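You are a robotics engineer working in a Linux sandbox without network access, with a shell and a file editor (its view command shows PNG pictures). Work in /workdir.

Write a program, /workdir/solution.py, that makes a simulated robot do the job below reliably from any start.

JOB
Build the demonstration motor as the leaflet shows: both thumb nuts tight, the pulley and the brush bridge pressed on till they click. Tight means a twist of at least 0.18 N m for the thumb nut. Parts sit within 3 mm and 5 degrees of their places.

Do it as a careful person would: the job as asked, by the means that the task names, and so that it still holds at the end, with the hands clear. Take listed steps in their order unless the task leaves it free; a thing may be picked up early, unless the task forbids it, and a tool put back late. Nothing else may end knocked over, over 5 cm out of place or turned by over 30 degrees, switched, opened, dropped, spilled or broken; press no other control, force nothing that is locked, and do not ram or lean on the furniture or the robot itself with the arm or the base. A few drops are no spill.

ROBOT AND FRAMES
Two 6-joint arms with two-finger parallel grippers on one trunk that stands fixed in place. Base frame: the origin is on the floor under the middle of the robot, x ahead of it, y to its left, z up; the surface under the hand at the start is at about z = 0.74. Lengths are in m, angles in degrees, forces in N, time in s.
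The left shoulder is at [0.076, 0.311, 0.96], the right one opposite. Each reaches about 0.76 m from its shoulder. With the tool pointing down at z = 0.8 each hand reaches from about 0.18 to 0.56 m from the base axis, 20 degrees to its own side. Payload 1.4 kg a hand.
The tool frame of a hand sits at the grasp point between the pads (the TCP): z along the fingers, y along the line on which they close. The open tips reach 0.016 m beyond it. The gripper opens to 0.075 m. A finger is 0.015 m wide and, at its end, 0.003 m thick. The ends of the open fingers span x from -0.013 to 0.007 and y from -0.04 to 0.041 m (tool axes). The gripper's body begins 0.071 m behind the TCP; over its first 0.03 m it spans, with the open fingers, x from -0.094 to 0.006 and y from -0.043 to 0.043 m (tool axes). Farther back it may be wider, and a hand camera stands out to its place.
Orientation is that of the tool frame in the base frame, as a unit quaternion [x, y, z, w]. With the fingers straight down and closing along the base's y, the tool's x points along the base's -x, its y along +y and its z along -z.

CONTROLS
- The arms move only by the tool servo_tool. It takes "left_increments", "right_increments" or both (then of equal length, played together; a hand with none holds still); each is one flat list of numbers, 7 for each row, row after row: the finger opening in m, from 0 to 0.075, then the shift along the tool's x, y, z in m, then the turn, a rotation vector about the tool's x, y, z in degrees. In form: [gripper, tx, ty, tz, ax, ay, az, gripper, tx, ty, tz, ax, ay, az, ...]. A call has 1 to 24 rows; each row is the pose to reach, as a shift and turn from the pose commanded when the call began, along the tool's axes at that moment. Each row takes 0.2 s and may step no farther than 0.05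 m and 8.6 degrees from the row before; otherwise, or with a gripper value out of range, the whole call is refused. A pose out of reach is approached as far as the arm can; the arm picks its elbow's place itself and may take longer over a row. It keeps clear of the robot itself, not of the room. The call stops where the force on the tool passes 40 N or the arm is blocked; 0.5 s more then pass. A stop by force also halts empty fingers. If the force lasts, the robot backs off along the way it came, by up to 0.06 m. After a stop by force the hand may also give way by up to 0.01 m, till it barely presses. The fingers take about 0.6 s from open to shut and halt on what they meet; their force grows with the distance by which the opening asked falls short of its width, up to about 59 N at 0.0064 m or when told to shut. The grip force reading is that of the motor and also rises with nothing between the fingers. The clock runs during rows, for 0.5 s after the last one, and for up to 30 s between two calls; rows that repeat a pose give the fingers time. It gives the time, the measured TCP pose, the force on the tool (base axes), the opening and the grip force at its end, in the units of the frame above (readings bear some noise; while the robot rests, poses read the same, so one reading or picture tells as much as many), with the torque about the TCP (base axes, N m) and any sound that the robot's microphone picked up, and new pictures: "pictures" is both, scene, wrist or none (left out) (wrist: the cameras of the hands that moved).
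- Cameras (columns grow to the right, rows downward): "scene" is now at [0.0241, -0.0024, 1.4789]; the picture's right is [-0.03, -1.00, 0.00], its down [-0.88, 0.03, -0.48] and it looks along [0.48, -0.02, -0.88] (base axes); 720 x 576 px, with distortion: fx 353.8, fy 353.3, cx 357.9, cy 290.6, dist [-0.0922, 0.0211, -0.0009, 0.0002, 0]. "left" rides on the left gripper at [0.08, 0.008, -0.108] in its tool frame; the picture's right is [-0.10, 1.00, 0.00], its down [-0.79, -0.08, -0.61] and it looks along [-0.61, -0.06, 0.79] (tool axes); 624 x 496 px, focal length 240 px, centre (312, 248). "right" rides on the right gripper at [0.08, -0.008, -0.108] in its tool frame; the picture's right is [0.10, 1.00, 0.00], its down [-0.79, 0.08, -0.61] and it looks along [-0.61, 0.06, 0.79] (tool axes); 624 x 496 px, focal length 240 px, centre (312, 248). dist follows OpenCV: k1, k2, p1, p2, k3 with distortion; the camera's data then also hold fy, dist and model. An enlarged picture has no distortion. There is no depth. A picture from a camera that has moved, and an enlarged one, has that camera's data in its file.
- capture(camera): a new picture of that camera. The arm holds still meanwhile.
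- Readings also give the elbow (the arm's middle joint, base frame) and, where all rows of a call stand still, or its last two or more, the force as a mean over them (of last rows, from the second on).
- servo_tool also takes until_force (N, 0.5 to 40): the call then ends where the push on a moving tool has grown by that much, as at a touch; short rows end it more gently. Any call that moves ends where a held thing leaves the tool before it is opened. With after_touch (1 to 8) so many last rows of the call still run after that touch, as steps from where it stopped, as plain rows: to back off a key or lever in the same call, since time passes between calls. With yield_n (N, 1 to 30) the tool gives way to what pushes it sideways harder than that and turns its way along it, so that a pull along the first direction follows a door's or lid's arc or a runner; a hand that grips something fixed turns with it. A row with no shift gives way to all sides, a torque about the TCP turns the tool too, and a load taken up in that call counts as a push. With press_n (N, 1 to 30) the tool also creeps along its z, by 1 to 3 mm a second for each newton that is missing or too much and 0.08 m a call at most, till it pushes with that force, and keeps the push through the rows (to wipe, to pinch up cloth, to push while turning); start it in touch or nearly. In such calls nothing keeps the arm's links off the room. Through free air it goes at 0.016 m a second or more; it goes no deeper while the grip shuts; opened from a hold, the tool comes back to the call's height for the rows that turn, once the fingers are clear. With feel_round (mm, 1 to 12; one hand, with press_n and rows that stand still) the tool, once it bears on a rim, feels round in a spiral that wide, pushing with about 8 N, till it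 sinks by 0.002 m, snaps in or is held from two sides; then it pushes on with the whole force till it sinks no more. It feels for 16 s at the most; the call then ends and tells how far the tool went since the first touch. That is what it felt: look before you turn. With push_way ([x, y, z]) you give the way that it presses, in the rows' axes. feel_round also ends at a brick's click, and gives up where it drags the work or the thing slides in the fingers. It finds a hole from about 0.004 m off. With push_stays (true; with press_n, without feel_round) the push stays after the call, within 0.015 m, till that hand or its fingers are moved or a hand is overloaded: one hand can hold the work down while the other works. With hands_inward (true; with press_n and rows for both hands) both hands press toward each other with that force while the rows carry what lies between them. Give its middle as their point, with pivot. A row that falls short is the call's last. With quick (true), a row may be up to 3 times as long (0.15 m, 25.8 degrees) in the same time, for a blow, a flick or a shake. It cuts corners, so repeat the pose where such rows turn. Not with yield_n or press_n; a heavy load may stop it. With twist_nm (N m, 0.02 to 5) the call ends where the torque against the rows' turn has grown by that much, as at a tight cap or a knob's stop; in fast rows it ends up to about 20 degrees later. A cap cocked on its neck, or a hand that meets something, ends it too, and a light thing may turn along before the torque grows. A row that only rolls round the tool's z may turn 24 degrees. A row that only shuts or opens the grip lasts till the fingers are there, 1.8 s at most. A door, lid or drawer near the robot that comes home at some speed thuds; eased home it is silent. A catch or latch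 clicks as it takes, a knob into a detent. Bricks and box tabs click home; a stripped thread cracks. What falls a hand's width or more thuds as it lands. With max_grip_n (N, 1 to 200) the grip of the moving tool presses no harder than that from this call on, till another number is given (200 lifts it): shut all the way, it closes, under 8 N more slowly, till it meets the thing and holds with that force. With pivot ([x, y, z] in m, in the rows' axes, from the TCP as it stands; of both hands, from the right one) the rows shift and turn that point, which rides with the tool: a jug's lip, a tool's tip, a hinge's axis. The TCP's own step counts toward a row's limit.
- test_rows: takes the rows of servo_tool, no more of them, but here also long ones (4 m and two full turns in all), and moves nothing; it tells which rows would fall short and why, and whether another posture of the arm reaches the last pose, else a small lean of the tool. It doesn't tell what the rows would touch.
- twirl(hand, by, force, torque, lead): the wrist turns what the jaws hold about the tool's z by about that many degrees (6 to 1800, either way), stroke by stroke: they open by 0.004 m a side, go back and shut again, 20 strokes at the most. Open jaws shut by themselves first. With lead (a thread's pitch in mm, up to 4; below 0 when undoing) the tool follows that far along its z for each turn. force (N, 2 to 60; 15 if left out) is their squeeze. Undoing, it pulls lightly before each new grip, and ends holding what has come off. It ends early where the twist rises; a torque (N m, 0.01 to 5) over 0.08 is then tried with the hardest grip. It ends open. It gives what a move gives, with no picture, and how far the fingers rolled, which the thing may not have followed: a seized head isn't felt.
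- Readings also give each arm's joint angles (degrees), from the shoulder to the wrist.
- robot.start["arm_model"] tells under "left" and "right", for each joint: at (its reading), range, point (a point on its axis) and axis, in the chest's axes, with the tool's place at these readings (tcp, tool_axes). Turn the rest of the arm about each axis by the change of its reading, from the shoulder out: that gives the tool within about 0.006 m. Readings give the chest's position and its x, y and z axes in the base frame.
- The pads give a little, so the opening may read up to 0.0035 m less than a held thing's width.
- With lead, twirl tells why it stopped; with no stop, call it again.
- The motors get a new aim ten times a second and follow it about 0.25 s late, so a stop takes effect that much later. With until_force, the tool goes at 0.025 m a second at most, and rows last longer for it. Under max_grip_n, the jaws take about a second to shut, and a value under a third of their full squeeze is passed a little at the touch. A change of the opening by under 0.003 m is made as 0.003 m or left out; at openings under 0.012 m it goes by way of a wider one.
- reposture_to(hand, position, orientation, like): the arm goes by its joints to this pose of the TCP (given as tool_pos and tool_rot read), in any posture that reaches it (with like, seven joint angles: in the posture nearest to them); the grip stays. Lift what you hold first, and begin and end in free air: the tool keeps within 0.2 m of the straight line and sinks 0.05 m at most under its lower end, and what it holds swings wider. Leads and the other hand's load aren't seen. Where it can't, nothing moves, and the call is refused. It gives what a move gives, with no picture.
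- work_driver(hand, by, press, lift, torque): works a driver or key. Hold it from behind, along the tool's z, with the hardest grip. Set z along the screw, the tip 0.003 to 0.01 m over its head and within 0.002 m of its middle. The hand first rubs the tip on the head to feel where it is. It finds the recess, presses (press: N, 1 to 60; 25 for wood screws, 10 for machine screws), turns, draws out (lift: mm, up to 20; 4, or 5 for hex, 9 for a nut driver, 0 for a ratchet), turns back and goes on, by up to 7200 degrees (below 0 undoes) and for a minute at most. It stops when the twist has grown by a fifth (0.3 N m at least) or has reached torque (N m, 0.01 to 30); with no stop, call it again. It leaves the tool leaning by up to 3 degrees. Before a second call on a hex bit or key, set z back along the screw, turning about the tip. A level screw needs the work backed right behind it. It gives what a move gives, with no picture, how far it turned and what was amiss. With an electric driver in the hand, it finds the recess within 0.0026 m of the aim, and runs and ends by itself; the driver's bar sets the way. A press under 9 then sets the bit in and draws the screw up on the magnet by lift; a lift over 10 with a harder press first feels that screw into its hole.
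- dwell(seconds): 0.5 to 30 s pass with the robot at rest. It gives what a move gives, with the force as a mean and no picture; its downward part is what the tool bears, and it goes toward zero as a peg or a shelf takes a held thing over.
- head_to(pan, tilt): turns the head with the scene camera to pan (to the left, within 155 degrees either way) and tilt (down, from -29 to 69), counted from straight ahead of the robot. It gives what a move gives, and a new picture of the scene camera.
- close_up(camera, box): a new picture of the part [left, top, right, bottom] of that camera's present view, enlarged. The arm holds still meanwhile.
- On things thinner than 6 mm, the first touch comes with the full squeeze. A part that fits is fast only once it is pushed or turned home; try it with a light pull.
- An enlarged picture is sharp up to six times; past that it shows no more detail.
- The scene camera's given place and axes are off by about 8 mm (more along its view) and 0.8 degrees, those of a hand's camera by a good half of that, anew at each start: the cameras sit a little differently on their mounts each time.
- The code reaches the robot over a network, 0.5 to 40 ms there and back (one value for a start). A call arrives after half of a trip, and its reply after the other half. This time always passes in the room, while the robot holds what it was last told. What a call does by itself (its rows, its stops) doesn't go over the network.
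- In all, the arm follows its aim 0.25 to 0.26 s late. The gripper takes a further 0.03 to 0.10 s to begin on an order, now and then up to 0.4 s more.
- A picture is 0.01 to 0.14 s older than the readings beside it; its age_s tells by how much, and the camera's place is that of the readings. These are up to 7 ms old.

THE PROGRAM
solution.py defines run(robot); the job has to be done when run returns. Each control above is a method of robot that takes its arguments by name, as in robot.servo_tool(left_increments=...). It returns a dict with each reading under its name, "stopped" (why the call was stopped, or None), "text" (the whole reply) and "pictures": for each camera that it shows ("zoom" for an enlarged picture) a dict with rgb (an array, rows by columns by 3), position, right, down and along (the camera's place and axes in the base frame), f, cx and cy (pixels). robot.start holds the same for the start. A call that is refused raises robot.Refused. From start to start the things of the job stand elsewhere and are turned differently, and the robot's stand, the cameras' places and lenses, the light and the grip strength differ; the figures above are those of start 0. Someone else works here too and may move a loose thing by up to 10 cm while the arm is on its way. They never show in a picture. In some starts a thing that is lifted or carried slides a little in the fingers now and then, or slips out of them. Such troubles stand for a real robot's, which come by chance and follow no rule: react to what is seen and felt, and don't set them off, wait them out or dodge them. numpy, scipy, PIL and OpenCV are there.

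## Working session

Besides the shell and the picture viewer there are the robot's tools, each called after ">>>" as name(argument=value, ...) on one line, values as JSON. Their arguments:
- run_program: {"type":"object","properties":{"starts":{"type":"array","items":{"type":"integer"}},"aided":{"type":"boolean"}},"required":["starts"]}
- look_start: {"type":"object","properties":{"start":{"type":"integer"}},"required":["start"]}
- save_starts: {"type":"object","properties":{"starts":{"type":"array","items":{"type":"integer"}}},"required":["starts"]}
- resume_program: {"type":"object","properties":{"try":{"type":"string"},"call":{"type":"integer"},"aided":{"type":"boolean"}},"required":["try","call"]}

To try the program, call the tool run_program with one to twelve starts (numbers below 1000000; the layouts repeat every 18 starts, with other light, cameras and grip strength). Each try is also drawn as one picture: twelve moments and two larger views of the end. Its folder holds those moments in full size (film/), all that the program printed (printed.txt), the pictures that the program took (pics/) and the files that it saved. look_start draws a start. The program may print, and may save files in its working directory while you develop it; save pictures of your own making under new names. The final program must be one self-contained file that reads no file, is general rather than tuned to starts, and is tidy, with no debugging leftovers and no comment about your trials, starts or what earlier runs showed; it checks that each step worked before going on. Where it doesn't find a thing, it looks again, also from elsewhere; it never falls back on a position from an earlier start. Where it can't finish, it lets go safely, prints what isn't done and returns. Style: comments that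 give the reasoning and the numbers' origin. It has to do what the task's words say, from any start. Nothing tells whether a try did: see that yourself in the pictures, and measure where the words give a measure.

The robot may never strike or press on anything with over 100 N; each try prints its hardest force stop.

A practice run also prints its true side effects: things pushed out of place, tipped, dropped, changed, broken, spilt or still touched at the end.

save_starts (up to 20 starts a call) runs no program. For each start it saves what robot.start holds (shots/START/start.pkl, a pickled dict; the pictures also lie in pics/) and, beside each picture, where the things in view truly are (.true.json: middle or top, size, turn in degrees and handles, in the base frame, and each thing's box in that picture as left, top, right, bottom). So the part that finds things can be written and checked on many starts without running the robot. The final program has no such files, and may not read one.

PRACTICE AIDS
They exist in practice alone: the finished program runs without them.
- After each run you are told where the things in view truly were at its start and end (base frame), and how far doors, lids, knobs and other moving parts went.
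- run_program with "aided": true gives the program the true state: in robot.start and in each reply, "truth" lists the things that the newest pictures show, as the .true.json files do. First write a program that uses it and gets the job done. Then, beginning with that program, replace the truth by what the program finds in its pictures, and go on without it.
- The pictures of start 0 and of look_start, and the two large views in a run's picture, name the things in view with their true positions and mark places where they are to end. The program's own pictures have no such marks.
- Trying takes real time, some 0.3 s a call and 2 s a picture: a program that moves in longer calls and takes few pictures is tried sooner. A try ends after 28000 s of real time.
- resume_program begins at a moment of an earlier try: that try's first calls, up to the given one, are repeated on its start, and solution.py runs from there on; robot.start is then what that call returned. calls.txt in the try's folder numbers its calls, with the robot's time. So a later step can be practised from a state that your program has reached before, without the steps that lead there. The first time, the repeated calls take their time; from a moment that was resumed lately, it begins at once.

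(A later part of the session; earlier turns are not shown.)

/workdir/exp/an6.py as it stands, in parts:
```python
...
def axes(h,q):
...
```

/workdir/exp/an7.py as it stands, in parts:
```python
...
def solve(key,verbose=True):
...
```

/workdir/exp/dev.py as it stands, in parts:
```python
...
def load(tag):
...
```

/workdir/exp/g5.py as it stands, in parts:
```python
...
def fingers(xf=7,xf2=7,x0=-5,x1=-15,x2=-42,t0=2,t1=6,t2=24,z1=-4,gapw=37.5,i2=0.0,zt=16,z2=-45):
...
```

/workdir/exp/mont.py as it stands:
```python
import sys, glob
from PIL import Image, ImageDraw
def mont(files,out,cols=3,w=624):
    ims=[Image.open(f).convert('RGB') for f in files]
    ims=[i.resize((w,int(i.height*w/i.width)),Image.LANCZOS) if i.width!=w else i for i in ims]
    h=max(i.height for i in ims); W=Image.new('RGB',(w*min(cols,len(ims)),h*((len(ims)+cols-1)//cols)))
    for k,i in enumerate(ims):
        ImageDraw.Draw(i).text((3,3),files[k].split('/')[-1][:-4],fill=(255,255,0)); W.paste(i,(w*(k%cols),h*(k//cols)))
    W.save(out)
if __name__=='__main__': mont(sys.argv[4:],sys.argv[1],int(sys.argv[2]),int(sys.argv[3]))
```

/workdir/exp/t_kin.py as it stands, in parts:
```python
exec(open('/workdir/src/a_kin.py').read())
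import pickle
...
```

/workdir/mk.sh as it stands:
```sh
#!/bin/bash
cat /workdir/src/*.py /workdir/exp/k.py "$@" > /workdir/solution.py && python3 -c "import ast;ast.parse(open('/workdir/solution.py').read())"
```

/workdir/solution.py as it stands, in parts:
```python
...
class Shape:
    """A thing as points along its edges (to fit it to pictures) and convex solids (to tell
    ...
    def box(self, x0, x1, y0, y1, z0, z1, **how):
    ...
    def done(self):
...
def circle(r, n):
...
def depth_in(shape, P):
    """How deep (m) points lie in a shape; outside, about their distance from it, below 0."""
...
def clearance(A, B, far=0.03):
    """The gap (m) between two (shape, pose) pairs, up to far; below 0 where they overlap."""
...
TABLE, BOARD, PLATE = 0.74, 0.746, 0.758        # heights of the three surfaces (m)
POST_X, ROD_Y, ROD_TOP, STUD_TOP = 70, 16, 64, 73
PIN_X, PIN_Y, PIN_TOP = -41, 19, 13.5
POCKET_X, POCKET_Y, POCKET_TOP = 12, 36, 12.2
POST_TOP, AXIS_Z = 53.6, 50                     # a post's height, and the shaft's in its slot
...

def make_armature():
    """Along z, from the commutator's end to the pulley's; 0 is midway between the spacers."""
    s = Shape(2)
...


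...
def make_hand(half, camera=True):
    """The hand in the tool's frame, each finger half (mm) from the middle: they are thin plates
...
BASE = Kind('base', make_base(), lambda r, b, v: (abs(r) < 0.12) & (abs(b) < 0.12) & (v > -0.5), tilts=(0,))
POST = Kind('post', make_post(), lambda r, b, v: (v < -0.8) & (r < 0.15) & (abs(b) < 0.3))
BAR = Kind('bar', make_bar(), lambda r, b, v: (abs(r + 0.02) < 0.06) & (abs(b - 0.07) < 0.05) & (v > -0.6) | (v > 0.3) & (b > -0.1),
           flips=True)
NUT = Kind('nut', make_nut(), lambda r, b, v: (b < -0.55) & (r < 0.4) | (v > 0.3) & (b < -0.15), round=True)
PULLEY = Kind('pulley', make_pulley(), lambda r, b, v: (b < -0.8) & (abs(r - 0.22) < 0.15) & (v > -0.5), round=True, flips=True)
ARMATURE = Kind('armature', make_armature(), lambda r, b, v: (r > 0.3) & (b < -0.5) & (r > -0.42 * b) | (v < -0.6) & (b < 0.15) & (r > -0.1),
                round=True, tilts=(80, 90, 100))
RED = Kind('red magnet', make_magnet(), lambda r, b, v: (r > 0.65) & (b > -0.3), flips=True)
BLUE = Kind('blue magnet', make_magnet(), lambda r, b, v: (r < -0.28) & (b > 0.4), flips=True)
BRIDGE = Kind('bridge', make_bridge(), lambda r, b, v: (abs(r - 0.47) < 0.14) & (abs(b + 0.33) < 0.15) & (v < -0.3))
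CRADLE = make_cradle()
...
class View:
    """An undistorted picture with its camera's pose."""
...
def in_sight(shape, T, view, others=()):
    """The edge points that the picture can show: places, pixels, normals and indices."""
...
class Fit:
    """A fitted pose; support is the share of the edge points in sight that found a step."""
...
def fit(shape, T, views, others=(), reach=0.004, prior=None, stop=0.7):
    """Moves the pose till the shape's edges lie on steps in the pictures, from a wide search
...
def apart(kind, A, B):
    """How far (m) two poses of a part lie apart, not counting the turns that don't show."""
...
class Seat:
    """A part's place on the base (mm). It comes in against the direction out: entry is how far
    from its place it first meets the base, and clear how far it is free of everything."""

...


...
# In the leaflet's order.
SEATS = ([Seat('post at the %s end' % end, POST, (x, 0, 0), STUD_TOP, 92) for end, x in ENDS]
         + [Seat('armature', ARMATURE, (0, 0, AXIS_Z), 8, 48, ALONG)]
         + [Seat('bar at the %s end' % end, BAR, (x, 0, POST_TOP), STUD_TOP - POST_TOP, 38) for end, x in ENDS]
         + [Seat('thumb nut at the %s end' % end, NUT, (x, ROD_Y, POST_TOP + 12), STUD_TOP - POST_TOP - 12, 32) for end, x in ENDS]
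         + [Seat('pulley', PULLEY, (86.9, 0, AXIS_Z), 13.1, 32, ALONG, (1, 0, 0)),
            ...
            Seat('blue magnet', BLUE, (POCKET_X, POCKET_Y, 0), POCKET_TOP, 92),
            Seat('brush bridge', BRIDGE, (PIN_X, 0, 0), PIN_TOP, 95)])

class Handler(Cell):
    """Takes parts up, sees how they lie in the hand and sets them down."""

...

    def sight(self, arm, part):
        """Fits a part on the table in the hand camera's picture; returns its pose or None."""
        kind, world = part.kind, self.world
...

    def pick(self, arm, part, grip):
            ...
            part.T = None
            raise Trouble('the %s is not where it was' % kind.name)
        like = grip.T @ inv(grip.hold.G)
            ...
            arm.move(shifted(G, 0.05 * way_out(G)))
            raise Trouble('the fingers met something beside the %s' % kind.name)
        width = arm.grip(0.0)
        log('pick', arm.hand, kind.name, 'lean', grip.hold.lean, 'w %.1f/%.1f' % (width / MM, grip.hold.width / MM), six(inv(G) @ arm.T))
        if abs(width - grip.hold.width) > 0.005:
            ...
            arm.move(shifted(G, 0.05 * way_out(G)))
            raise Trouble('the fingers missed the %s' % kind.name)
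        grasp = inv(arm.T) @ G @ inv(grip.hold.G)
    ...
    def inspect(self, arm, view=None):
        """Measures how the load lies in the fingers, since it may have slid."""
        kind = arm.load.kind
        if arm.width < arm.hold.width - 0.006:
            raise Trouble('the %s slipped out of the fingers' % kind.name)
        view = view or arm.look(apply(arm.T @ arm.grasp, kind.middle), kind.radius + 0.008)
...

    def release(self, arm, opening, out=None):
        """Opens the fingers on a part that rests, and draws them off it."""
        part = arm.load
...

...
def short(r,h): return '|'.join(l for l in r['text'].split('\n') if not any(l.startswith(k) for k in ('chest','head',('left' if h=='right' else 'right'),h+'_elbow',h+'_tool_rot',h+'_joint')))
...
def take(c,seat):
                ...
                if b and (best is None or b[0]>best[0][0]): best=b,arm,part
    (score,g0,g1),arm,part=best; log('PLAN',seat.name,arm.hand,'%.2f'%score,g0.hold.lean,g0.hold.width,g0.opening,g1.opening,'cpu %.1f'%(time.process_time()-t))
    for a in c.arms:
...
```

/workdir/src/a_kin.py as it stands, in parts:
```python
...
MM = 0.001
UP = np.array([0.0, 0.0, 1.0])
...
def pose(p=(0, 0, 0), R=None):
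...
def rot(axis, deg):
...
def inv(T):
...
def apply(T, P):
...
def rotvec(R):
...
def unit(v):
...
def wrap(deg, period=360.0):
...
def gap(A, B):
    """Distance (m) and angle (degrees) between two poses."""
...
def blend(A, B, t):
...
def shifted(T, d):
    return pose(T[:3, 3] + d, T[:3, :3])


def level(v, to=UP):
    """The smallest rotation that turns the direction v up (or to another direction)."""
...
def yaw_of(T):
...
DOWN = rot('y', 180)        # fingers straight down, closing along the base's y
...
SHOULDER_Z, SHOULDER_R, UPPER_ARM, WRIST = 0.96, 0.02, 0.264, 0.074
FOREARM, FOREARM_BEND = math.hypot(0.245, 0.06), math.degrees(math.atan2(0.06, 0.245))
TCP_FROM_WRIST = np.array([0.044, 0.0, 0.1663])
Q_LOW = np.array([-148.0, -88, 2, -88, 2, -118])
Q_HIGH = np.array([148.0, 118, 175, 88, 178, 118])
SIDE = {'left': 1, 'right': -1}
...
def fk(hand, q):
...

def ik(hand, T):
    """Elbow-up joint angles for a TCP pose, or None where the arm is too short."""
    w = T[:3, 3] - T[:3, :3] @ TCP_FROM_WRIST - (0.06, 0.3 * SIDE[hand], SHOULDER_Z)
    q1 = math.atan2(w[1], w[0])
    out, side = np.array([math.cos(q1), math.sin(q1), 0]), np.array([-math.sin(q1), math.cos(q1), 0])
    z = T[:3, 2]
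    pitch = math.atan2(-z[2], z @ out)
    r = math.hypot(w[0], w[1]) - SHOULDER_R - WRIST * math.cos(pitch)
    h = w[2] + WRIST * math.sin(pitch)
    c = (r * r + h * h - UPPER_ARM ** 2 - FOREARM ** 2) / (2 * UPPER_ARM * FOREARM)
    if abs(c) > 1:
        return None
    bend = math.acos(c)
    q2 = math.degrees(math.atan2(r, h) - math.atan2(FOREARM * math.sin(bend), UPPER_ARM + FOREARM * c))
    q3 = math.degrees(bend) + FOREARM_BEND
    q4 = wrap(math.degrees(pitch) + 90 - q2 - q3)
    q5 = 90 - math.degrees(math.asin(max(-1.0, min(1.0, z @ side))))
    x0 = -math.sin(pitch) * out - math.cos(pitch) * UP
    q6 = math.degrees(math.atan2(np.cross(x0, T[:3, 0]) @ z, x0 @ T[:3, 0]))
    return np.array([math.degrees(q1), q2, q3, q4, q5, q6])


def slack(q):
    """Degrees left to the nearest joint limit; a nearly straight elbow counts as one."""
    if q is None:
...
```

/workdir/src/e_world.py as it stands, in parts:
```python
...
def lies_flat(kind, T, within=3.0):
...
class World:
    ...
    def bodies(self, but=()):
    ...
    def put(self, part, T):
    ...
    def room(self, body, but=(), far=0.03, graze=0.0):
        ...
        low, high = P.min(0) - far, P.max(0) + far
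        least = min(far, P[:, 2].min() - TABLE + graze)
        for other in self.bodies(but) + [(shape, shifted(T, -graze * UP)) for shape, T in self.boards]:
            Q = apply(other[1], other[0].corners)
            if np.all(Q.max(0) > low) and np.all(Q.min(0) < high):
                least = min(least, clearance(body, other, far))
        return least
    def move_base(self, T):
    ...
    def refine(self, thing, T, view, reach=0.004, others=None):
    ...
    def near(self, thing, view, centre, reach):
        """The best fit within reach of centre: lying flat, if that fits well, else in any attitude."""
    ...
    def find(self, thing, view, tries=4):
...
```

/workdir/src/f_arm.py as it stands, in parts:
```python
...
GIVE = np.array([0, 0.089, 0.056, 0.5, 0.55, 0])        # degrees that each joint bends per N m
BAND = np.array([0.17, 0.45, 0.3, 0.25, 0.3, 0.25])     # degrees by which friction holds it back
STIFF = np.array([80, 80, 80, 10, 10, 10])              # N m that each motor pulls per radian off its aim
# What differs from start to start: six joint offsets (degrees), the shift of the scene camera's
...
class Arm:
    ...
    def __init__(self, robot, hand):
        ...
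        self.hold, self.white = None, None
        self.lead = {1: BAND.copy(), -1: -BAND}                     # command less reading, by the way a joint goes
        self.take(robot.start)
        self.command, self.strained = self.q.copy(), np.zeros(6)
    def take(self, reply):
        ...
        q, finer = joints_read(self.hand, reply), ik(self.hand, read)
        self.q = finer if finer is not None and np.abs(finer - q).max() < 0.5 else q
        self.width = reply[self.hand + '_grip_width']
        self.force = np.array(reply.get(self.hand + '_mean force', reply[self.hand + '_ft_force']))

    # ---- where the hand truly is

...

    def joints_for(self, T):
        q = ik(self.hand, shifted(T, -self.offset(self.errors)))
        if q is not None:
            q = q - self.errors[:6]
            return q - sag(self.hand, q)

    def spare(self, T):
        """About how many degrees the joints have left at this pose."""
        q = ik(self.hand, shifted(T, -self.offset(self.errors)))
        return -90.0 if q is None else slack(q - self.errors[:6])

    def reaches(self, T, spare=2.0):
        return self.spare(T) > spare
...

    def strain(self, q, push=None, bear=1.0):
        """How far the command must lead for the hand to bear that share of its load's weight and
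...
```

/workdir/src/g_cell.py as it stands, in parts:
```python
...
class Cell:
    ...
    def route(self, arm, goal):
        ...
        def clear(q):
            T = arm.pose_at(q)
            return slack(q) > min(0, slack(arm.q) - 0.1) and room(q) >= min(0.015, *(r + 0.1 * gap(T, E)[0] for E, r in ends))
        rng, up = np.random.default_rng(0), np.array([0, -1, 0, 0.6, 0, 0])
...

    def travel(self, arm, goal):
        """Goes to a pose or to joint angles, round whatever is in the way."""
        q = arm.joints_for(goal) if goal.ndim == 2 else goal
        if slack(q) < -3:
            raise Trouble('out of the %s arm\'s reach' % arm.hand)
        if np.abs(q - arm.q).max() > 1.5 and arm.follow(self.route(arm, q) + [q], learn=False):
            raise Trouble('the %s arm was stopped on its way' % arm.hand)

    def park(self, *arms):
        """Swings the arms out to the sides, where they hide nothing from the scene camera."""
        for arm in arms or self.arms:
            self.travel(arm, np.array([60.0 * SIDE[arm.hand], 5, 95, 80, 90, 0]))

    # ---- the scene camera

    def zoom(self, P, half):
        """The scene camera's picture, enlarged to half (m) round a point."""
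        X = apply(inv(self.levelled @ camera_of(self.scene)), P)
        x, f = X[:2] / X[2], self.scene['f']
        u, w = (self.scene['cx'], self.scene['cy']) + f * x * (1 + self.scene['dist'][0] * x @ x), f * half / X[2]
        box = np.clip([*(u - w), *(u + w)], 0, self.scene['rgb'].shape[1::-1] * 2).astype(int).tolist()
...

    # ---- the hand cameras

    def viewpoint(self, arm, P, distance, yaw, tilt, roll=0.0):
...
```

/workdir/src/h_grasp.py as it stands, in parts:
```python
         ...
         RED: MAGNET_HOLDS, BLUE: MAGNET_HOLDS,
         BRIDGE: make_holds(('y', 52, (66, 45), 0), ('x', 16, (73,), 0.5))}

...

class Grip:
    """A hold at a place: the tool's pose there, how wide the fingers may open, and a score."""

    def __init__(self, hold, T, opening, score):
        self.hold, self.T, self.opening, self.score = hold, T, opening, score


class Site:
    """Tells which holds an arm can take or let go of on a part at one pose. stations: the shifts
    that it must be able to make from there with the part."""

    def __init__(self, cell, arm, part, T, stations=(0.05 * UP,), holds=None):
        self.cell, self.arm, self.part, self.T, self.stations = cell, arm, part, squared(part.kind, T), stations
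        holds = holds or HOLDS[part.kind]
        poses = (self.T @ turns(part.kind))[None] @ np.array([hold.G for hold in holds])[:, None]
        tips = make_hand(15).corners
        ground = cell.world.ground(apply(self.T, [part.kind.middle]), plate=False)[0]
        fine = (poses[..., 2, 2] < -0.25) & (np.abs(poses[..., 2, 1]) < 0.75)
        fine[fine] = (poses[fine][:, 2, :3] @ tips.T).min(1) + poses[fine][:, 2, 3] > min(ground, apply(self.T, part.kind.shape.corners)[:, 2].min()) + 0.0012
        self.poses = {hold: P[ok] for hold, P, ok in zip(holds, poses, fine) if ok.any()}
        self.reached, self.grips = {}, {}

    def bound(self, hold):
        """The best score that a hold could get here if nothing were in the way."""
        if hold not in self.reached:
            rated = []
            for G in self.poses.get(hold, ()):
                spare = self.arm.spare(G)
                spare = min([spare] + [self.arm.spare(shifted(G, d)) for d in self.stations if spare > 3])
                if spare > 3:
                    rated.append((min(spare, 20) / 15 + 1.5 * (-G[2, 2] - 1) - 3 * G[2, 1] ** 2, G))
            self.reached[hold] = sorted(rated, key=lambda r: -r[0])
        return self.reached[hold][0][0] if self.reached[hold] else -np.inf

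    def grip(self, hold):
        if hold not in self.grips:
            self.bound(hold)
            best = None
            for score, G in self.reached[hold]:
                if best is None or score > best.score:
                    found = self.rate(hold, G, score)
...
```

```bash
cd /workdir
ls runs/014_start5/film; python3 -c "
import pickle
for s in range(18):
    d=pickle.load(open(f'shots/{s}/start.pkl','rb')); print(s,d['left_joint angles'],d['right_joint angles'],d['right_tool_pos'])
"; python3 exp/mont.py /tmp/a.png 2 720 $(ls runs/014_start5/film/* | sed -n '1p;$p')
```

```text
00_0s.png
01_0s.png
02_0s.png
03_8s.png
04_8s.png
05_8s.png
06_8s.png
07_8s.png
08_8s.png
09_8s.png
10_8s.png
11_8s.png
0 [-34.5, 5.0, 0.0, 103.5, 71.0, 90.7, -34.3] [27.8, 9.8, 0.0, 92.2, 77.8, 89.5, 27.6] [0.2966, -0.1505, 0.9876]
1 [29.3, 12.4, 0.0, 94.6, 72.6, 89.5, 29.1] [17.2, 14.7, 0.0, 91.7, 73.3, 89.5, 17.1] [0.3406, -0.1982, 0.9635]
2 [29.6, 12.9, 0.0, 93.9, 72.9, 89.5, 29.4] [-28.1, 5.2, 0.0, 93.3, 81.3, 90.6, -27.9] [0.2759, -0.4407, 1.0057]
3 [-29.1, 5.1, 0.0, 95.6, 78.9, 90.5, -28.8] [17.5, 15.1, 0.0, 91.4, 74.0, 89.7, 17.4] [0.3389, -0.1973, 0.9634]
4 [17.3, 14.9, 0.0, 91.4, 73.4, 89.6, 17.2] [30.7, 14.9, 0.0, 86.3, 78.6, 89.6, 30.4] [0.3085, -0.1253, 0.9863]
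5 [11.7, 7.0, 0.0, 100.9, 71.5, 90.3, 11.6] [44.7, 17.9, 0.0, 87.6, 74.3, 90.4, 44.3] [0.2686, -0.0522, 0.9628]
6 [31.5, 16.5, 0.0, 89.4, 73.7, 90.3, 31.5] [17.1, 14.7, 0.0, 91.7, 73.4, 89.6, 17.2] [0.3404, -0.199, 0.963]
7 [26.5, 7.9, 0.0, 92.4, 79.4, 89.6, 26.4] [40.3, 9.1, 0.0, 87.9, 82.7, 89.6, 40.1] [0.2543, -0.0965, 1.0101]
8 [28.4, 10.9, 0.0, 91.8, 76.9, 90.3, 28.2] [27.9, 10.5, 0.0, 84.3, 84.6, 89.5, 27.8] [0.2979, -0.1492, 1.0182]
9 [26.4, 8.1, 0.0, 87.2, 84.5, 90.4, 26.3] [42.2, 13.4, 0.0, 82.7, 84.5, 90.3, 42.0] [0.2598, -0.0804, 1.01]
10 [27.5, 9.1, 0.0, 93.2, 77.4, 90.5, 27.2] [-26.5, 5.3, 0.0, 97.9, 76.6, 90.5, -26.3] [0.2813, -0.4337, 0.9851]
11 [-42.7, 3.1, 0.0, 92.4, 83.6, 90.6, -42.6] [44.8, 18.1, 0.0, 87.2, 74.3, 90.2, 44.6] [0.2688, -0.05, 0.9637]
12 [17.1, 14.5, 0.0, 91.9, 73.2, 90.1, 16.9] [43.2, 15.4, 0.0, 80.2, 84.0, 90.4, 42.9] [0.2656, -0.0675, 1.0094]
13 [29.8, 13.6, 0.0, 88.4, 77.6, 90.2, 29.8] [27.9, 10.3, 0.0, 97.0, 72.1, 89.6, 28.0] [0.2994, -0.1485, 0.9636]
14 [15.3, 12.1, 0.0, 95.0, 72.3, 89.4, 15.3] [43.6, 15.5, 0.0, 85.8, 78.5, 90.3, 43.2] [0.2655, -0.0643, 0.985]
15 [10.5, 5.4, 0.0, 96.4, 77.8, 90.4, 10.3] [-23.4, 6.2, 0.0, 92.3, 81.4, 90.6, -23.2] [0.2907, -0.4208, 1.0055]
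16 [-25.0, 5.8, 0.0, 103.1, 71.1, 90.6, -24.9] [24.1, 4.0, 0.0, 94.8, 81.1, 89.5, 24.0] [0.2803, -0.1805, 1.005]
17 [-23.3, 6.0, 0.0, 102.7, 71.2, 90.6, -23.0] [10.2, 5.3, 0.0, 103.2, 72.4, 89.5, 10.1] [0.3033, -0.2473, 0.9629]
```

View /tmp/a.png

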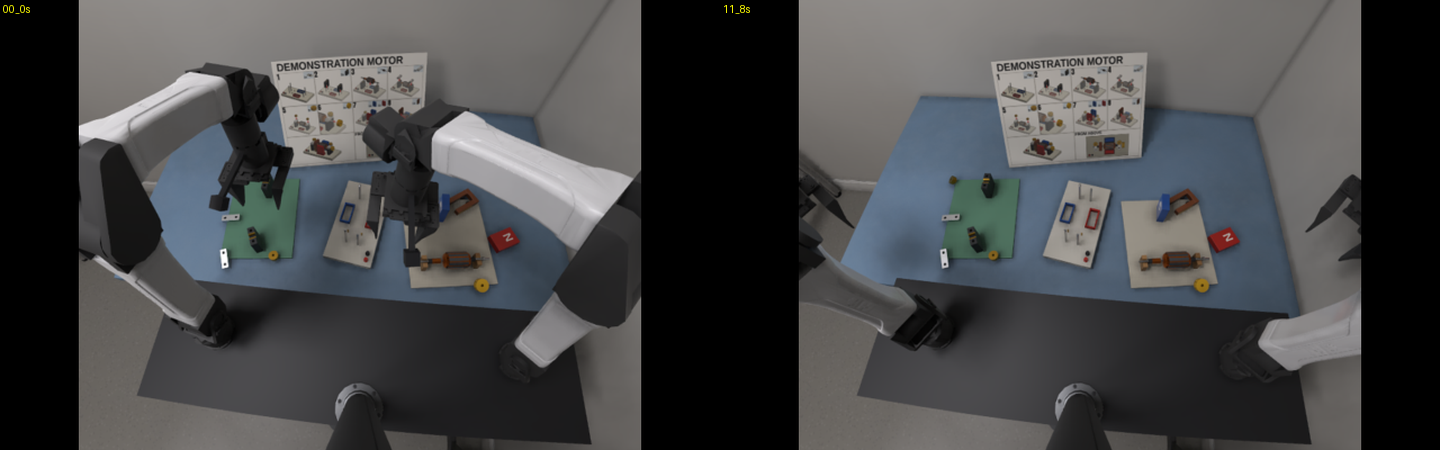

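```bash
cd /workdir && cp -r src /tmp/src_old && python3 - <<'E'
def sub(p,old,new,cnt=1):
    s=open(p).read(); assert old in s,(p,old[:60]); open(p,'w').write(s.replace(old,new))
def between(p,a,b,new):
    s=open(p).read(); i=s.index(a); j=s.index(b,i) if b else len(s); open(p,'w').write(s[:i]+new+s[j:])
between('src/a_kin.py','def ik(hand, T):',None,'''def ik(hand, T):
    """Elbow-up joint angles for one TCP pose or many; not numbers where the arm is too short."""
    x, z = np.moveaxis(T[..., :3, 0], -1, 0), np.moveaxis(T[..., :3, 2], -1, 0)
    w = np.moveaxis(T[..., :3, 3] - T[..., :3, :3] @ TCP_FROM_WRIST - (0.06, 0.3 * SIDE[hand], SHOULDER_Z), -1, 0)
    q1 = np.arctan2(w[1], w[0])
    c1, s1 = np.cos(q1), np.sin(q1)
    pitch = np.arctan2(-z[2], z[0] * c1 + z[1] * s1)
    r = np.hypot(w[0], w[1]) - SHOULDER_R - WRIST * np.cos(pitch)
    h = w[2] + WRIST * np.sin(pitch)
    c = (r * r + h * h - UPPER_ARM ** 2 - FOREARM ** 2) / (2 * UPPER_ARM * FOREARM)
    bend = np.arccos(np.where(np.abs(c) <= 1, c, np.nan))
    q2 = np.degrees(np.arctan2(r, h) - np.arctan2(FOREARM * np.sin(bend), UPPER_ARM + FOREARM * c))
    q3 = np.degrees(bend) + FOREARM_BEND
    q4 = wrap(np.degrees(pitch) + 90 - q2 - q3)
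    q5 = np.degrees(np.arccos(np.clip(z[1] * c1 - z[0] * s1, -1, 1)))
    x0 = -np.array([np.sin(pitch) * c1, np.sin(pitch) * s1, np.cos(pitch)])     # the tool's x with no roll
    q6 = np.degrees(np.arctan2(-(x0 * np.moveaxis(T[..., :3, 1], -1, 0)).sum(0), (x0 * x).sum(0)))
    return np.stack([np.degrees(q1), q2, q3, q4, q5, q6], -1)


def slack(q):
    """Degrees left to the nearest joint limit; a nearly straight elbow counts as one."""
    return np.nan_to_num(np.minimum(np.minimum(q - Q_LOW, Q_HIGH - q).min(-1), q[..., 2] - FOREARM_BEND - 12), nan=-90.0)
''')
sub('src/a_kin.py','''    return pose(T[:3, 3] + d, T[:3, :3])''','''    T = T.copy()
    T[..., :3, 3] += d
    return T''')
p='src/f_arm.py'
sub(p,"BAND = np.array([0.17, 0.45, 0.3, 0.25, 0.3, 0.25])     # degrees by which friction holds it back\n",
"BAND = np.array([0.2, 0.62, 0.35, 0.3, 0.33, 0.27])     # degrees by which friction holds it back\nBIAS = np.array([0, 0.05, -0.35, 0.05, 0, 0])           # degrees by which its aim must lead in any case\n")
sub(p,"        self.lead = {1: BAND.copy(), -1: -BAND}                     # command less reading, by the way a joint goes\n","        self.bias, self.clicked = BIAS, False\n")
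sub(p,"finer if finer is not None and np.abs","finer if np.abs")
sub(p,"        self.force = np.array(reply.get(self.hand + '_mean force', reply[self.hand + '_ft_force']))\n","        self.force = np.array(reply.get(self.hand + '_mean force', reply[self.hand + '_ft_force']))\n        self.clicked |= 'click' in reply.get('text', '').lower()\n")
between(p,"    def joints_for(self, T):","    def reaches(",'''    def joints_for(self, T):
        q = ik(self.hand, shifted(T, -self.offset(self.errors))) - self.errors[:6]
        return q - sag(self.hand, q)

    def spare(self, T):
        """About how many degrees the joints have left at this pose, or at each of many."""
        return slack(ik(self.hand, shifted(T, -self.offset(self.errors))) - self.errors[:6])

''')
between(p,"    def strain(self, q",None,'''    def strain(self, q, push=(0, 0, 0), bear=1.0):
        """How far the command must lead for the hand to bear that share of its load's weight and
        to push with a force (N) and perhaps a torque (N m) at the pads, in the base's axes."""
        torques = np.r_[push, 0, 0, 0][:6] @ jacobian(self.hand, q, PADS)
        if self.load:
            torques += 9.81 * self.load.kind.mass * bear * jacobian(self.hand, q, apply(self.grasp, self.load.kind.middle))[2]
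        return np.degrees(torques / STIFF)

    def commands(self, path, push, bear):
        """The command for each joint vector of a path: it leads by what friction takes away."""
        at, way, out = self.q, np.zeros(6), []
        aim = np.clip(self.command - self.strained, at + self.bias - BAND, at + self.bias + BAND)
        fading = self.strained - self.strain(at, push, bear)
        for i, q in enumerate(path):
            moves = np.abs(q - at) > 0.06
            way = np.where(moves, np.sign(q - at), way)
            aim, at = np.where(moves, q + self.bias + way * BAND, aim), np.where(moves, q, at)
            self.strained = self.strain(q, push, bear) + fading * max(0.0, 1 - (i + 1) / min(3, len(path)))
            out.append(aim + self.strained)
        return out, way

    def send(self, commands, **how):
        """Plays joint commands as rows, split where a step would be longer than a row may be.
        Returns why the arm was stopped, if it was."""
        steps, last = [], self.command
        for q in np.clip(commands, Q_LOW + (0, 0, FOREARM_BEND + 2, 0, 0, 0), Q_HIGH):
            d, a = gap(fk(self.hand, last), fk(self.hand, q))
            n = 1 + int(max(d / 0.044, a / 7.6))
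            steps += [last + (q - last) * (i + 1) / n for i in range(n)]
            last = q
        for i in range(0, len(steps), 24):
            back, rows = inv(fk(self.hand, self.command)), []
            for q in steps[i:i + 24]:
                D = back @ fk(self.hand, q)
                rows += [self.opening, *D[:3, 3], *np.degrees(rotvec(D))]
            self.take(self.robot.servo_tool(**{self.hand + '_increments': [float(v) for v in rows]}, **how))
            self.command = steps[i:i + 24][-1]
            if self.reply['stopped']:
                log('STOPPED', self.hand, self.reply['stopped'])
                self.command, self.strained = self.q.copy(), np.zeros(6)
                return self.reply['stopped']

    def follow(self, path, learn=False, push=(0, 0, 0), bear=1.0):
        """Runs along joint vectors. learn: the way ends in free air, so what it falls short by
        tells how far the commands must lead on a way that goes on like it."""
        if np.min(slack(np.array(path))) < min(-4, slack(self.q) - 2):
            raise Trouble('the way leaves the %s arm\\'s reach' % self.hand)
        commands, way = self.commands(path, push, bear)
        stopped = self.send(commands + commands[-1:])
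        if stopped:
            raise Trouble('the %s arm was stopped: %s' % (self.hand, stopped))
        if learn:
            self.bias = np.clip(self.bias + 0.5 * np.abs(way) * np.clip(path[-1] - self.q, -0.5, 0.5), BIAS - 0.8, BIAS + 0.8)

    def swing(self, q0, q1):
        A, B = fk(self.hand, q0), fk(self.hand, q1)
        n = 1 + int(max(gap(A, B)[0] / 0.028, np.abs(q1 - q0).max() / 5))
        return [q0 + (q1 - q0) * t for t in eased(n)]

    def move(self, T, speed=0.06, **how):
        """Goes straight to a pose, at about this speed (m/s)."""
        start = self.T
        d, a = gap(start, T)
        self.follow([self.joints_for(blend(start, T, t)) for t in eased(max(2, 1 + int(max(d, a * 0.003) / (0.2 * speed))))], **how)

    def approach(self, T, out, *distances):
        """Comes toward a pose against the direction out, by steps. Each joint then keeps its way
        and its friction, so that the last step lands within about half a millimetre."""
        for d in distances:
            self.move(shifted(T, d * out), learn=True)

    def steer(self, T, point, out, least=0.0):
        """How far (m) a point of the tool lies beside its line through T along out, and the change
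        of the joints that brings it there, by at least so much, and turns the tool right about that
        line. It falls mostly to the wrist, whose friction is the smallest."""
        u, v, _ = level(out)
        S, now = np.array([np.r_[u, 0, 0, 0], np.r_[v, 0, 0, 0], np.r_[0, 0, 0, out]]), self.T
        J = S @ jacobian(self.hand, self.q, point)
        miss = S @ np.r_[apply(T, point) - apply(now, point), rotvec(T @ inv(now))]
        beside = math.hypot(*miss[:2])
        miss[:2] *= max(1.0, least / (beside + 1e-6))
        return beside, np.degrees((J / STIFF).T @ np.linalg.solve(J / STIFF @ J.T, miss))

    def wiggle(self, change, point, out, force, torque):
        """Keeps its push, changes its command, and meanwhile lets a sideways force (N) circle once
        at a point of the tool and a torque (N m) swing about the direction out."""
        J, centre = jacobian(self.hand, self.q, point), self.command + change
        u, v, _ = level(out)
        wrenches = [np.r_[force * (math.cos(a) * u + math.sin(a) * v), torque * math.sin(1.5 * a) * out] for a in np.arange(8) * np.pi / 3]
        if self.send([centre + np.degrees(w @ J / STIFF) for w in wrenches] + [centre]):
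            raise Trouble('the %s arm was stopped' % self.hand)

    def grip(self, opening):
        self.opening = opening
        self.send([self.command], max_grip_n=200)
        return self.width
''')
p='src/e_world.py'
sub(p,'''        least = min(far, P[:, 2].min() - TABLE + graze)
''','''        least = min(far, P[:, 2].min() - TABLE + graze)
        if self.table is not None:                      # a wall may stand at any edge but the robot's
            edges = self.table[self.table[:, 0] > -0.5]
            least = min(least, -(P[:, :2] @ edges[:, :2].T + edges[:, 2]).max())
''')
p='src/g_cell.py'
between(p,"    def travel(self","    # ---- the scene camera",'''    def travel(self, arm, goal):
        """Goes to a pose or to joint angles, round whatever is in the way."""
        q = arm.joints_for(goal) if goal.ndim == 2 else goal
        if slack(q) < -3:
            raise Trouble('out of the %s arm\\'s reach' % arm.hand)
        if np.abs(q - arm.q).max() > 1.5:
            arm.bias = BIAS
            arm.follow(self.route(arm, q))
            if np.abs(q - arm.q).max() > 1.5 and np.linalg.norm(arm.force) < 10:
                # Nothing holds the hand back, so the robot's own aim isn't what it was taken for.
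                log('RESYNC', arm.hand, (arm.q - q).round(1), arm.force)
                arm.command = arm.command + arm.q - q
                arm.follow(arm.swing(arm.q, q))

    def park(self, *arms):
        """Draws the arms up and a little outward, where they hide nothing from the scene camera."""
        for arm in arms or self.arms:
            self.travel(arm, np.array([30.0 * SIDE[arm.hand], -15, 95, 82, 90, 0]))

''')
sub(p,'''            T = arm.pose_at(q)
            return slack(q)''','''            T = arm.pose_at(q)
            return slack(q)''')
sub(p,"slack(q) > min(0, slack(arm.q) - 0.1)","slack(q) > min(0, slack(arm.q), slack(goal)) - 0.1")
sub(p,'''    # ---- the hand cameras
''','''    def locate_base(self, top=None):
        """Fits the base afresh in the scene camera's picture, and searches for it if it has gone."""
        world, found = self.world, Fit(None)
        for wide in (False, True):
            if wide:
                mounted = [p for p in world.parts if p.seat]
                for part in mounted:
                    part.T = None
                before, world.base.T = world.base.T, None
                guess = world.find(world.base, top or self.overview()).T
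                world.move_base(before if guess is None else guess)
            view = self.zoom(world.base.T[:3, 3], 0.17)
            for reach in (0.005, 0.015):
                T = world.base.T
                found = max(found, fit(BASE.shape, T, [view], world.bodies([world.base]), reach, (T, (0.02, 0.02, 0.0005, 0.2, 0.2, 10))),
                            key=lambda f: f.support)
            log('base', '%.2f' % found.support, six(inv(world.base.T) @ found.T))
            if found.support > 0.7 or wide and found.support > 0.5:
                return world.move_base(found.T)
        raise Trouble('the base is not to be seen')

    def look_again(self):
        """Checks that the base and the loose parts are where they were, and searches for the rest."""
        world = self.world
        self.park()
        top = self.overview()
        self.locate_base(top)
        loose = [part for part in world.parts if not part.seat and not part.held]
        for part in loose:
            if part.T is not None:
                found = world.refine(part, part.T, top)
                if found.support < 0.55 or apart(part.kind, found.T, part.T) > 0.005:
                    log('gone', part.kind.name, '%.2f' % found.support)
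                    part.T = None
        for part in loose:
            if part.T is None:
                log('spot', part.kind.name, '%.2f' % self.spot(part, top))

    # ---- the hand cameras
''')
s=open(p).read()+'''
    def sweep(self, part):
        """Looks for a part that the scene camera doesn't show with the hand cameras, from beyond."""
        world = self.world
        for arm in self.arms if part.kind in (POST, BAR, NUT) else self.arms[::-1]:
            self.park(*(other for other in self.arms if other is not arm))
            for x, y in ((0.48, 0.3), (0.48, 0.05), (0.3, 0.05), (0.3, 0.3), (0.4, 0.45), (0.6, 0.25), (0.6, 0.05)):
                P = np.array([x, y * SIDE[arm.hand], TABLE])
                poses = [self.viewpoint(arm, P, 0.27, yaw, tilt) for tilt in (15, 0, -15, -30) for yaw in range(-120, 121, 30)]
                poses = [T for T in poses if arm.reaches(T, 5) and self.room(arm, T) > 0.025]
                if poses:
                    self.travel(arm, max(poses, key=lambda T: -(T @ arm.mount)[2, 2]))
                    view, world.extra = arm.look(P, 0.19, arm.white), [(arm.shape(camera=False), arm.T)]
                    found, world.extra = world.find(part, view), []
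                    note('sweep', view, [(part.kind.shape, found.T)], part.kind.name, '%.2f' % found.support)
                    if found.support > 0.68:
                        return world.put(part, found.T)
        raise Trouble('the %s is nowhere to be seen' % part.kind.name)
'''
open(p,'w').write(s)
p='src/h_grasp.py'
sub(p,"BRIDGE: make_holds(('y', 52, (66, 45), 0)","BRIDGE: make_holds(('y', 52, (72, 62), 0), ('y', 52, (40,), 0.2)")
between(p,"class Grip:",None,'''class Grip:
    """A hold at a place: the tool's pose there, how wide the fingers may open, and a cost."""

    def __init__(self, hold, T, opening, cost):
        self.hold, self.T, self.opening, self.cost = hold, T, opening, cost


class Site:
    """Tells at what cost an arm can take or let go of a part at one pose, for each of its holds.
    The cost grows as the hand leans (by the weight upright), as its joints near their limits and
    as it comes close to other things. way: the shift that it must be able to make with the part."""

    def __init__(self, cell, arm, part, T, way=0.05 * UP, upright=1.5, holds=None):
        self.cell, self.arm, self.part, self.T, self.way = cell, arm, part, squared(part.kind, T), way
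        self.holds = holds or HOLDS[part.kind]
        P = self.poses = (self.T @ turns(part.kind))[None] @ np.array([hold.G for hold in self.holds])[:, None]
        ground = cell.world.ground(apply(self.T, [part.kind.middle]), plate=False)[0]
        floor = min(ground, apply(self.T, part.kind.shape.corners)[:, 2].min()) + 0.0012
        fine = (P[..., 2, 2] < -0.25) & (np.abs(P[..., 2, 1]) < 0.75)
        fine[fine] = (P[fine][:, 2, :3] @ make_hand(15).corners.T).min(1) + P[fine][:, 2, 3] > floor
        P, self.bounds = P[fine], np.full(fine.shape, np.inf)
        spare = np.minimum(arm.spare(P), arm.spare(shifted(P, way)))
        cost = (1 - np.minimum(spare, 20) / 20) ** 2 * 2 + upright * (1 + P[:, 2, 2] + 2 * P[:, 2, 1] ** 2)
        self.bounds[fine] = np.where(spare > 3, cost, np.inf)
        self.costs, self.grips = self.bounds.min(1), {}         # as if nothing were in the way, till checked

    def grip(self, h):
        """The best grip with hold number h, or None."""
        if h not in self.grips:
            best = None
            for i in np.argsort(self.bounds[h]):
                if self.bounds[h, i] < (best.cost - 0.05 if best else np.inf):
                    found = self.rate(self.holds[h], self.poses[h, i], self.bounds[h, i])
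                    best = found if found and (best is None or found.cost < best.cost) else best
            self.grips[h], self.costs[h] = best, best.cost if best else np.inf
        return self.grips[h]

    def rate(self, hold, G, cost=0.0):
        best = None
        for play in (0.016, 0.008):
            opening = min(OPEN, hold.width + play)
            hand = self.arm.shape(opening)
            room = clearance((hand, G), (self.part.kind.shape, self.T), 0.004) + 0.005
            for shift in [out * way_out(G) for out in (0, 0.015, 0.03, 0.05)] + [self.way]:
                if room > 0.002:
                    room = min(room, self.cell.world.room((hand, shifted(G, shift)), [self.part], 0.008, 0.007))
            rated = cost + 3 * (1 - min(room, 0.008) / 0.008) ** 2 + 40 * (0.016 - play)
            if room > 0.002 and (best is None or rated < best.cost):
                best = Grip(hold, G, opening, rated)
            if room >= 0.007 or room < -0.003:
                break
        return best


def cheapest_chain(sites, ends, limit):
    """The cheapest chain of moves for a part from the first pose to one that may be the last.
    sites[a][i] is arm a's Site at pose i, and ends[i] the cost of ending there. A move costs 1
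    and its two grips. Grips are checked against the surroundings only once a chain counts on them.
    Returns the cost and the moves, each (site, grip, site, grip), or None beyond the limit."""
    insecure = np.array([hold.cost for hold in sites[0][0].holds], np.float32)
    costs = np.array([[site.costs for site in row] for row in sites], np.float32)
    moves = np.stack([(costs + costs[:, i:i + 1] + insecure).min(2) for i in range(len(ends))], 1) + 1
    for _ in range(1500):
        step, ahead = moves.min(0) + np.diag(np.full(len(ends), np.inf)), [np.array(ends, float)]
        for _ in range(4):
            ahead.append(np.minimum(ahead[0], (step + ahead[-1]).min(1)))
        total = ahead.pop()[0]
        if total >= limit:
            return None
        chain, i, checked = [], 0, True
        while not chain or ahead and (step[i] + ahead[-1]).min() < ends[i]:
            j = (step[i] + ahead.pop()).argmin()
            a = moves[:, i, j].argmin()
            h = (costs[a, i] + costs[a, j] + insecure).argmin()
            for k in (i, j):
                if h not in sites[a][k].grips or costs[a, k, h] != np.float32(sites[a][k].costs[h]):
                    sites[a][k].grip(h)
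                    checked &= sites[a][k].costs[h] < costs[a, k, h] + 0.15
                    costs[a, k, h] = sites[a][k].costs[h]
                    moves[a, k] = moves[a, :, k] = (costs[a] + costs[a, k] + insecure).min(1) + 1
            chain.append((sites[a][i], sites[a][i].grips[h], sites[a][j], sites[a][j].grips[h]))
            i = j
            if not checked:
                break
        if checked:
            return total, chain
''')
E
cat > src/i_job.py <<'E'


# ---------------------------------------------------------------- taking parts up and setting them down

class Seat:
    """A part's place on the base (mm). It comes in against the direction out: entry is how far
    from its place it first meets the base, and clear how far it is free of everything."""

    def __init__(self, name, kind, place, entry, clear, R=np.eye(4), out=UP):
        self.name, self.kind, self.T = name, kind, pose(np.array(place) * MM) @ R
        self.entry, self.clear, self.out = entry * MM, clear * MM, np.array(out, float)


ALONG = rot('y', 90)
ENDS = (('commutator', -POST_X), ('pulley', POST_X))
BAR_TOP = POST_TOP + 12
# In the leaflet's order.
SEATS = ([Seat('post at the %s end' % end, POST, (x, 0, 0), STUD_TOP, 96) for end, x in ENDS]
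         + [Seat('armature', ARMATURE, (0, 0, AXIS_Z), 6.6, 48, ALONG)]
         + [Seat('bar at the %s end' % end, BAR, (x, 0, POST_TOP), STUD_TOP - POST_TOP, 44) for end, x in ENDS]
         + [Seat('thumb nut at the %s end' % end, NUT, (x, ROD_Y, BAR_TOP), STUD_TOP - BAR_TOP, 34) for end, x in ENDS]
         + [Seat('pulley', PULLEY, (86.9, 0, AXIS_Z), 13.1, 38, ALONG, (1, 0, 0)),
            Seat('red magnet', RED, (POCKET_X, -POCKET_Y, 0), POCKET_TOP, 92),
            Seat('blue magnet', BLUE, (POCKET_X, POCKET_Y, 0), POCKET_TOP, 92),
            Seat('brush bridge', BRIDGE, (PIN_X, 0, 0), PIN_TOP, 98)])
# How a part may rest on the table between two grips: first as it is wanted, then on the way there.
RESTS = {POST: (np.eye(4), ALONG), BAR: (np.eye(4), ALONG), NUT: (np.eye(4), ALONG), PULLEY: (ALONG, np.eye(4)), ARMATURE: (ALONG,),
         RED: (np.eye(4), rot('x', 90)), BLUE: (np.eye(4), rot('x', 90)), BRIDGE: (np.eye(4), ALONG)}


class Handler(Cell):
    """Takes parts up, sees how they lie in the hand and sets them down."""

    def __init__(self, robot):
        super().__init__(robot)
        self.reserved = []                              # poses that the base is still to pass through

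    # ---- planning

    def spots(self, arm, part, count):
        """Level places, on the table or a board, with room round them and in an arm's easy reach."""
        world, radius = self.world, part.kind.radius
        P = np.array([(x, y, TABLE) for x in np.arange(0.2, 0.54, 0.02) for y in np.arange(-0.6, 0.6, 0.02)])
        P = P[world.on_table(P, radius + 0.015)]
        rim = np.c_[circle(min(radius, 0.045) + 0.008, 12), np.zeros(12)]
        under = np.array([world.ground(P + d) for d in rim])
        P[:, 2] = under[0]
        P = P[(np.ptp(under, axis=0) == 0) & (under[0] < PLATE)]
        room = np.full(len(P), 0.2)
        for shape, T in world.bodies([part]) + [(BASE.shape, T) for T in self.reserved]:
            room = np.minimum(room, -depth_in(shape, apply(inv(T), P + 0.01 * UP)) - radius)
        reach = np.hypot(P[:, 0] - 0.06, P[:, 1] - 0.3 * SIDE[arm.hand])
        merit = np.minimum(room, 0.06) - 8 * (reach - 0.37) ** 2 - 0.03 * np.linalg.norm(P - part.middle, axis=1)
        chosen = []
        for i in np.argsort(-merit):
            if room[i] > 0.012 and reach[i] < 0.52 and len(chosen) < count and all(np.linalg.norm(P[i] - c) > 0.07 for c in chosen):
                chosen.append(P[i])
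        return chosen

    def rests(self, part, spots):
        """Poses in which a part can rest at these spots, each with the rank of its attitude."""
        kind, found = part.kind, []
        for P in spots:
            for rank, R in enumerate(RESTS[kind]):
                upright = R[2, 2] > 0.9
                for yaw in range(0, 1 if upright and kind.round else 180 if upright or kind in (BAR, PULLEY) else 360, 30):
                    T = rot('z', yaw) @ R @ pose(-kind.middle)
                    found.append((shifted(T, P - UP * apply(T, kind.shape.P)[:, 2].min()), rank))
        return found

    def seat_site(self, arm, part, seat):
        base = self.world.base.T
        site = Site(self, arm, part, base @ seat.T, base[:3, :3] @ seat.out * seat.clear, 1.5 if part.kind is PULLEY else 6)
        if part.kind is NUT:                            # only a hand that stands in line with the stud can turn it
            site.costs[[hold.lean != 0 for hold in site.holds]] = np.inf
        return site

    def nearer_arm(self, part):
        return self.arms[int(part.middle[1] < 0)]

    def plan(self, part, seat=None, regrips=True):
        """The cheapest chain of moves that brings a part to its seat or, with none, out of the way."""
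        arm, best = self.nearer_arm(part), None
        for arms, counts in ((self.arms, (0, 0)), ([arm], (2,)), (self.arms, (4, 4)))[0 if seat else 1:3 if regrips else 1]:
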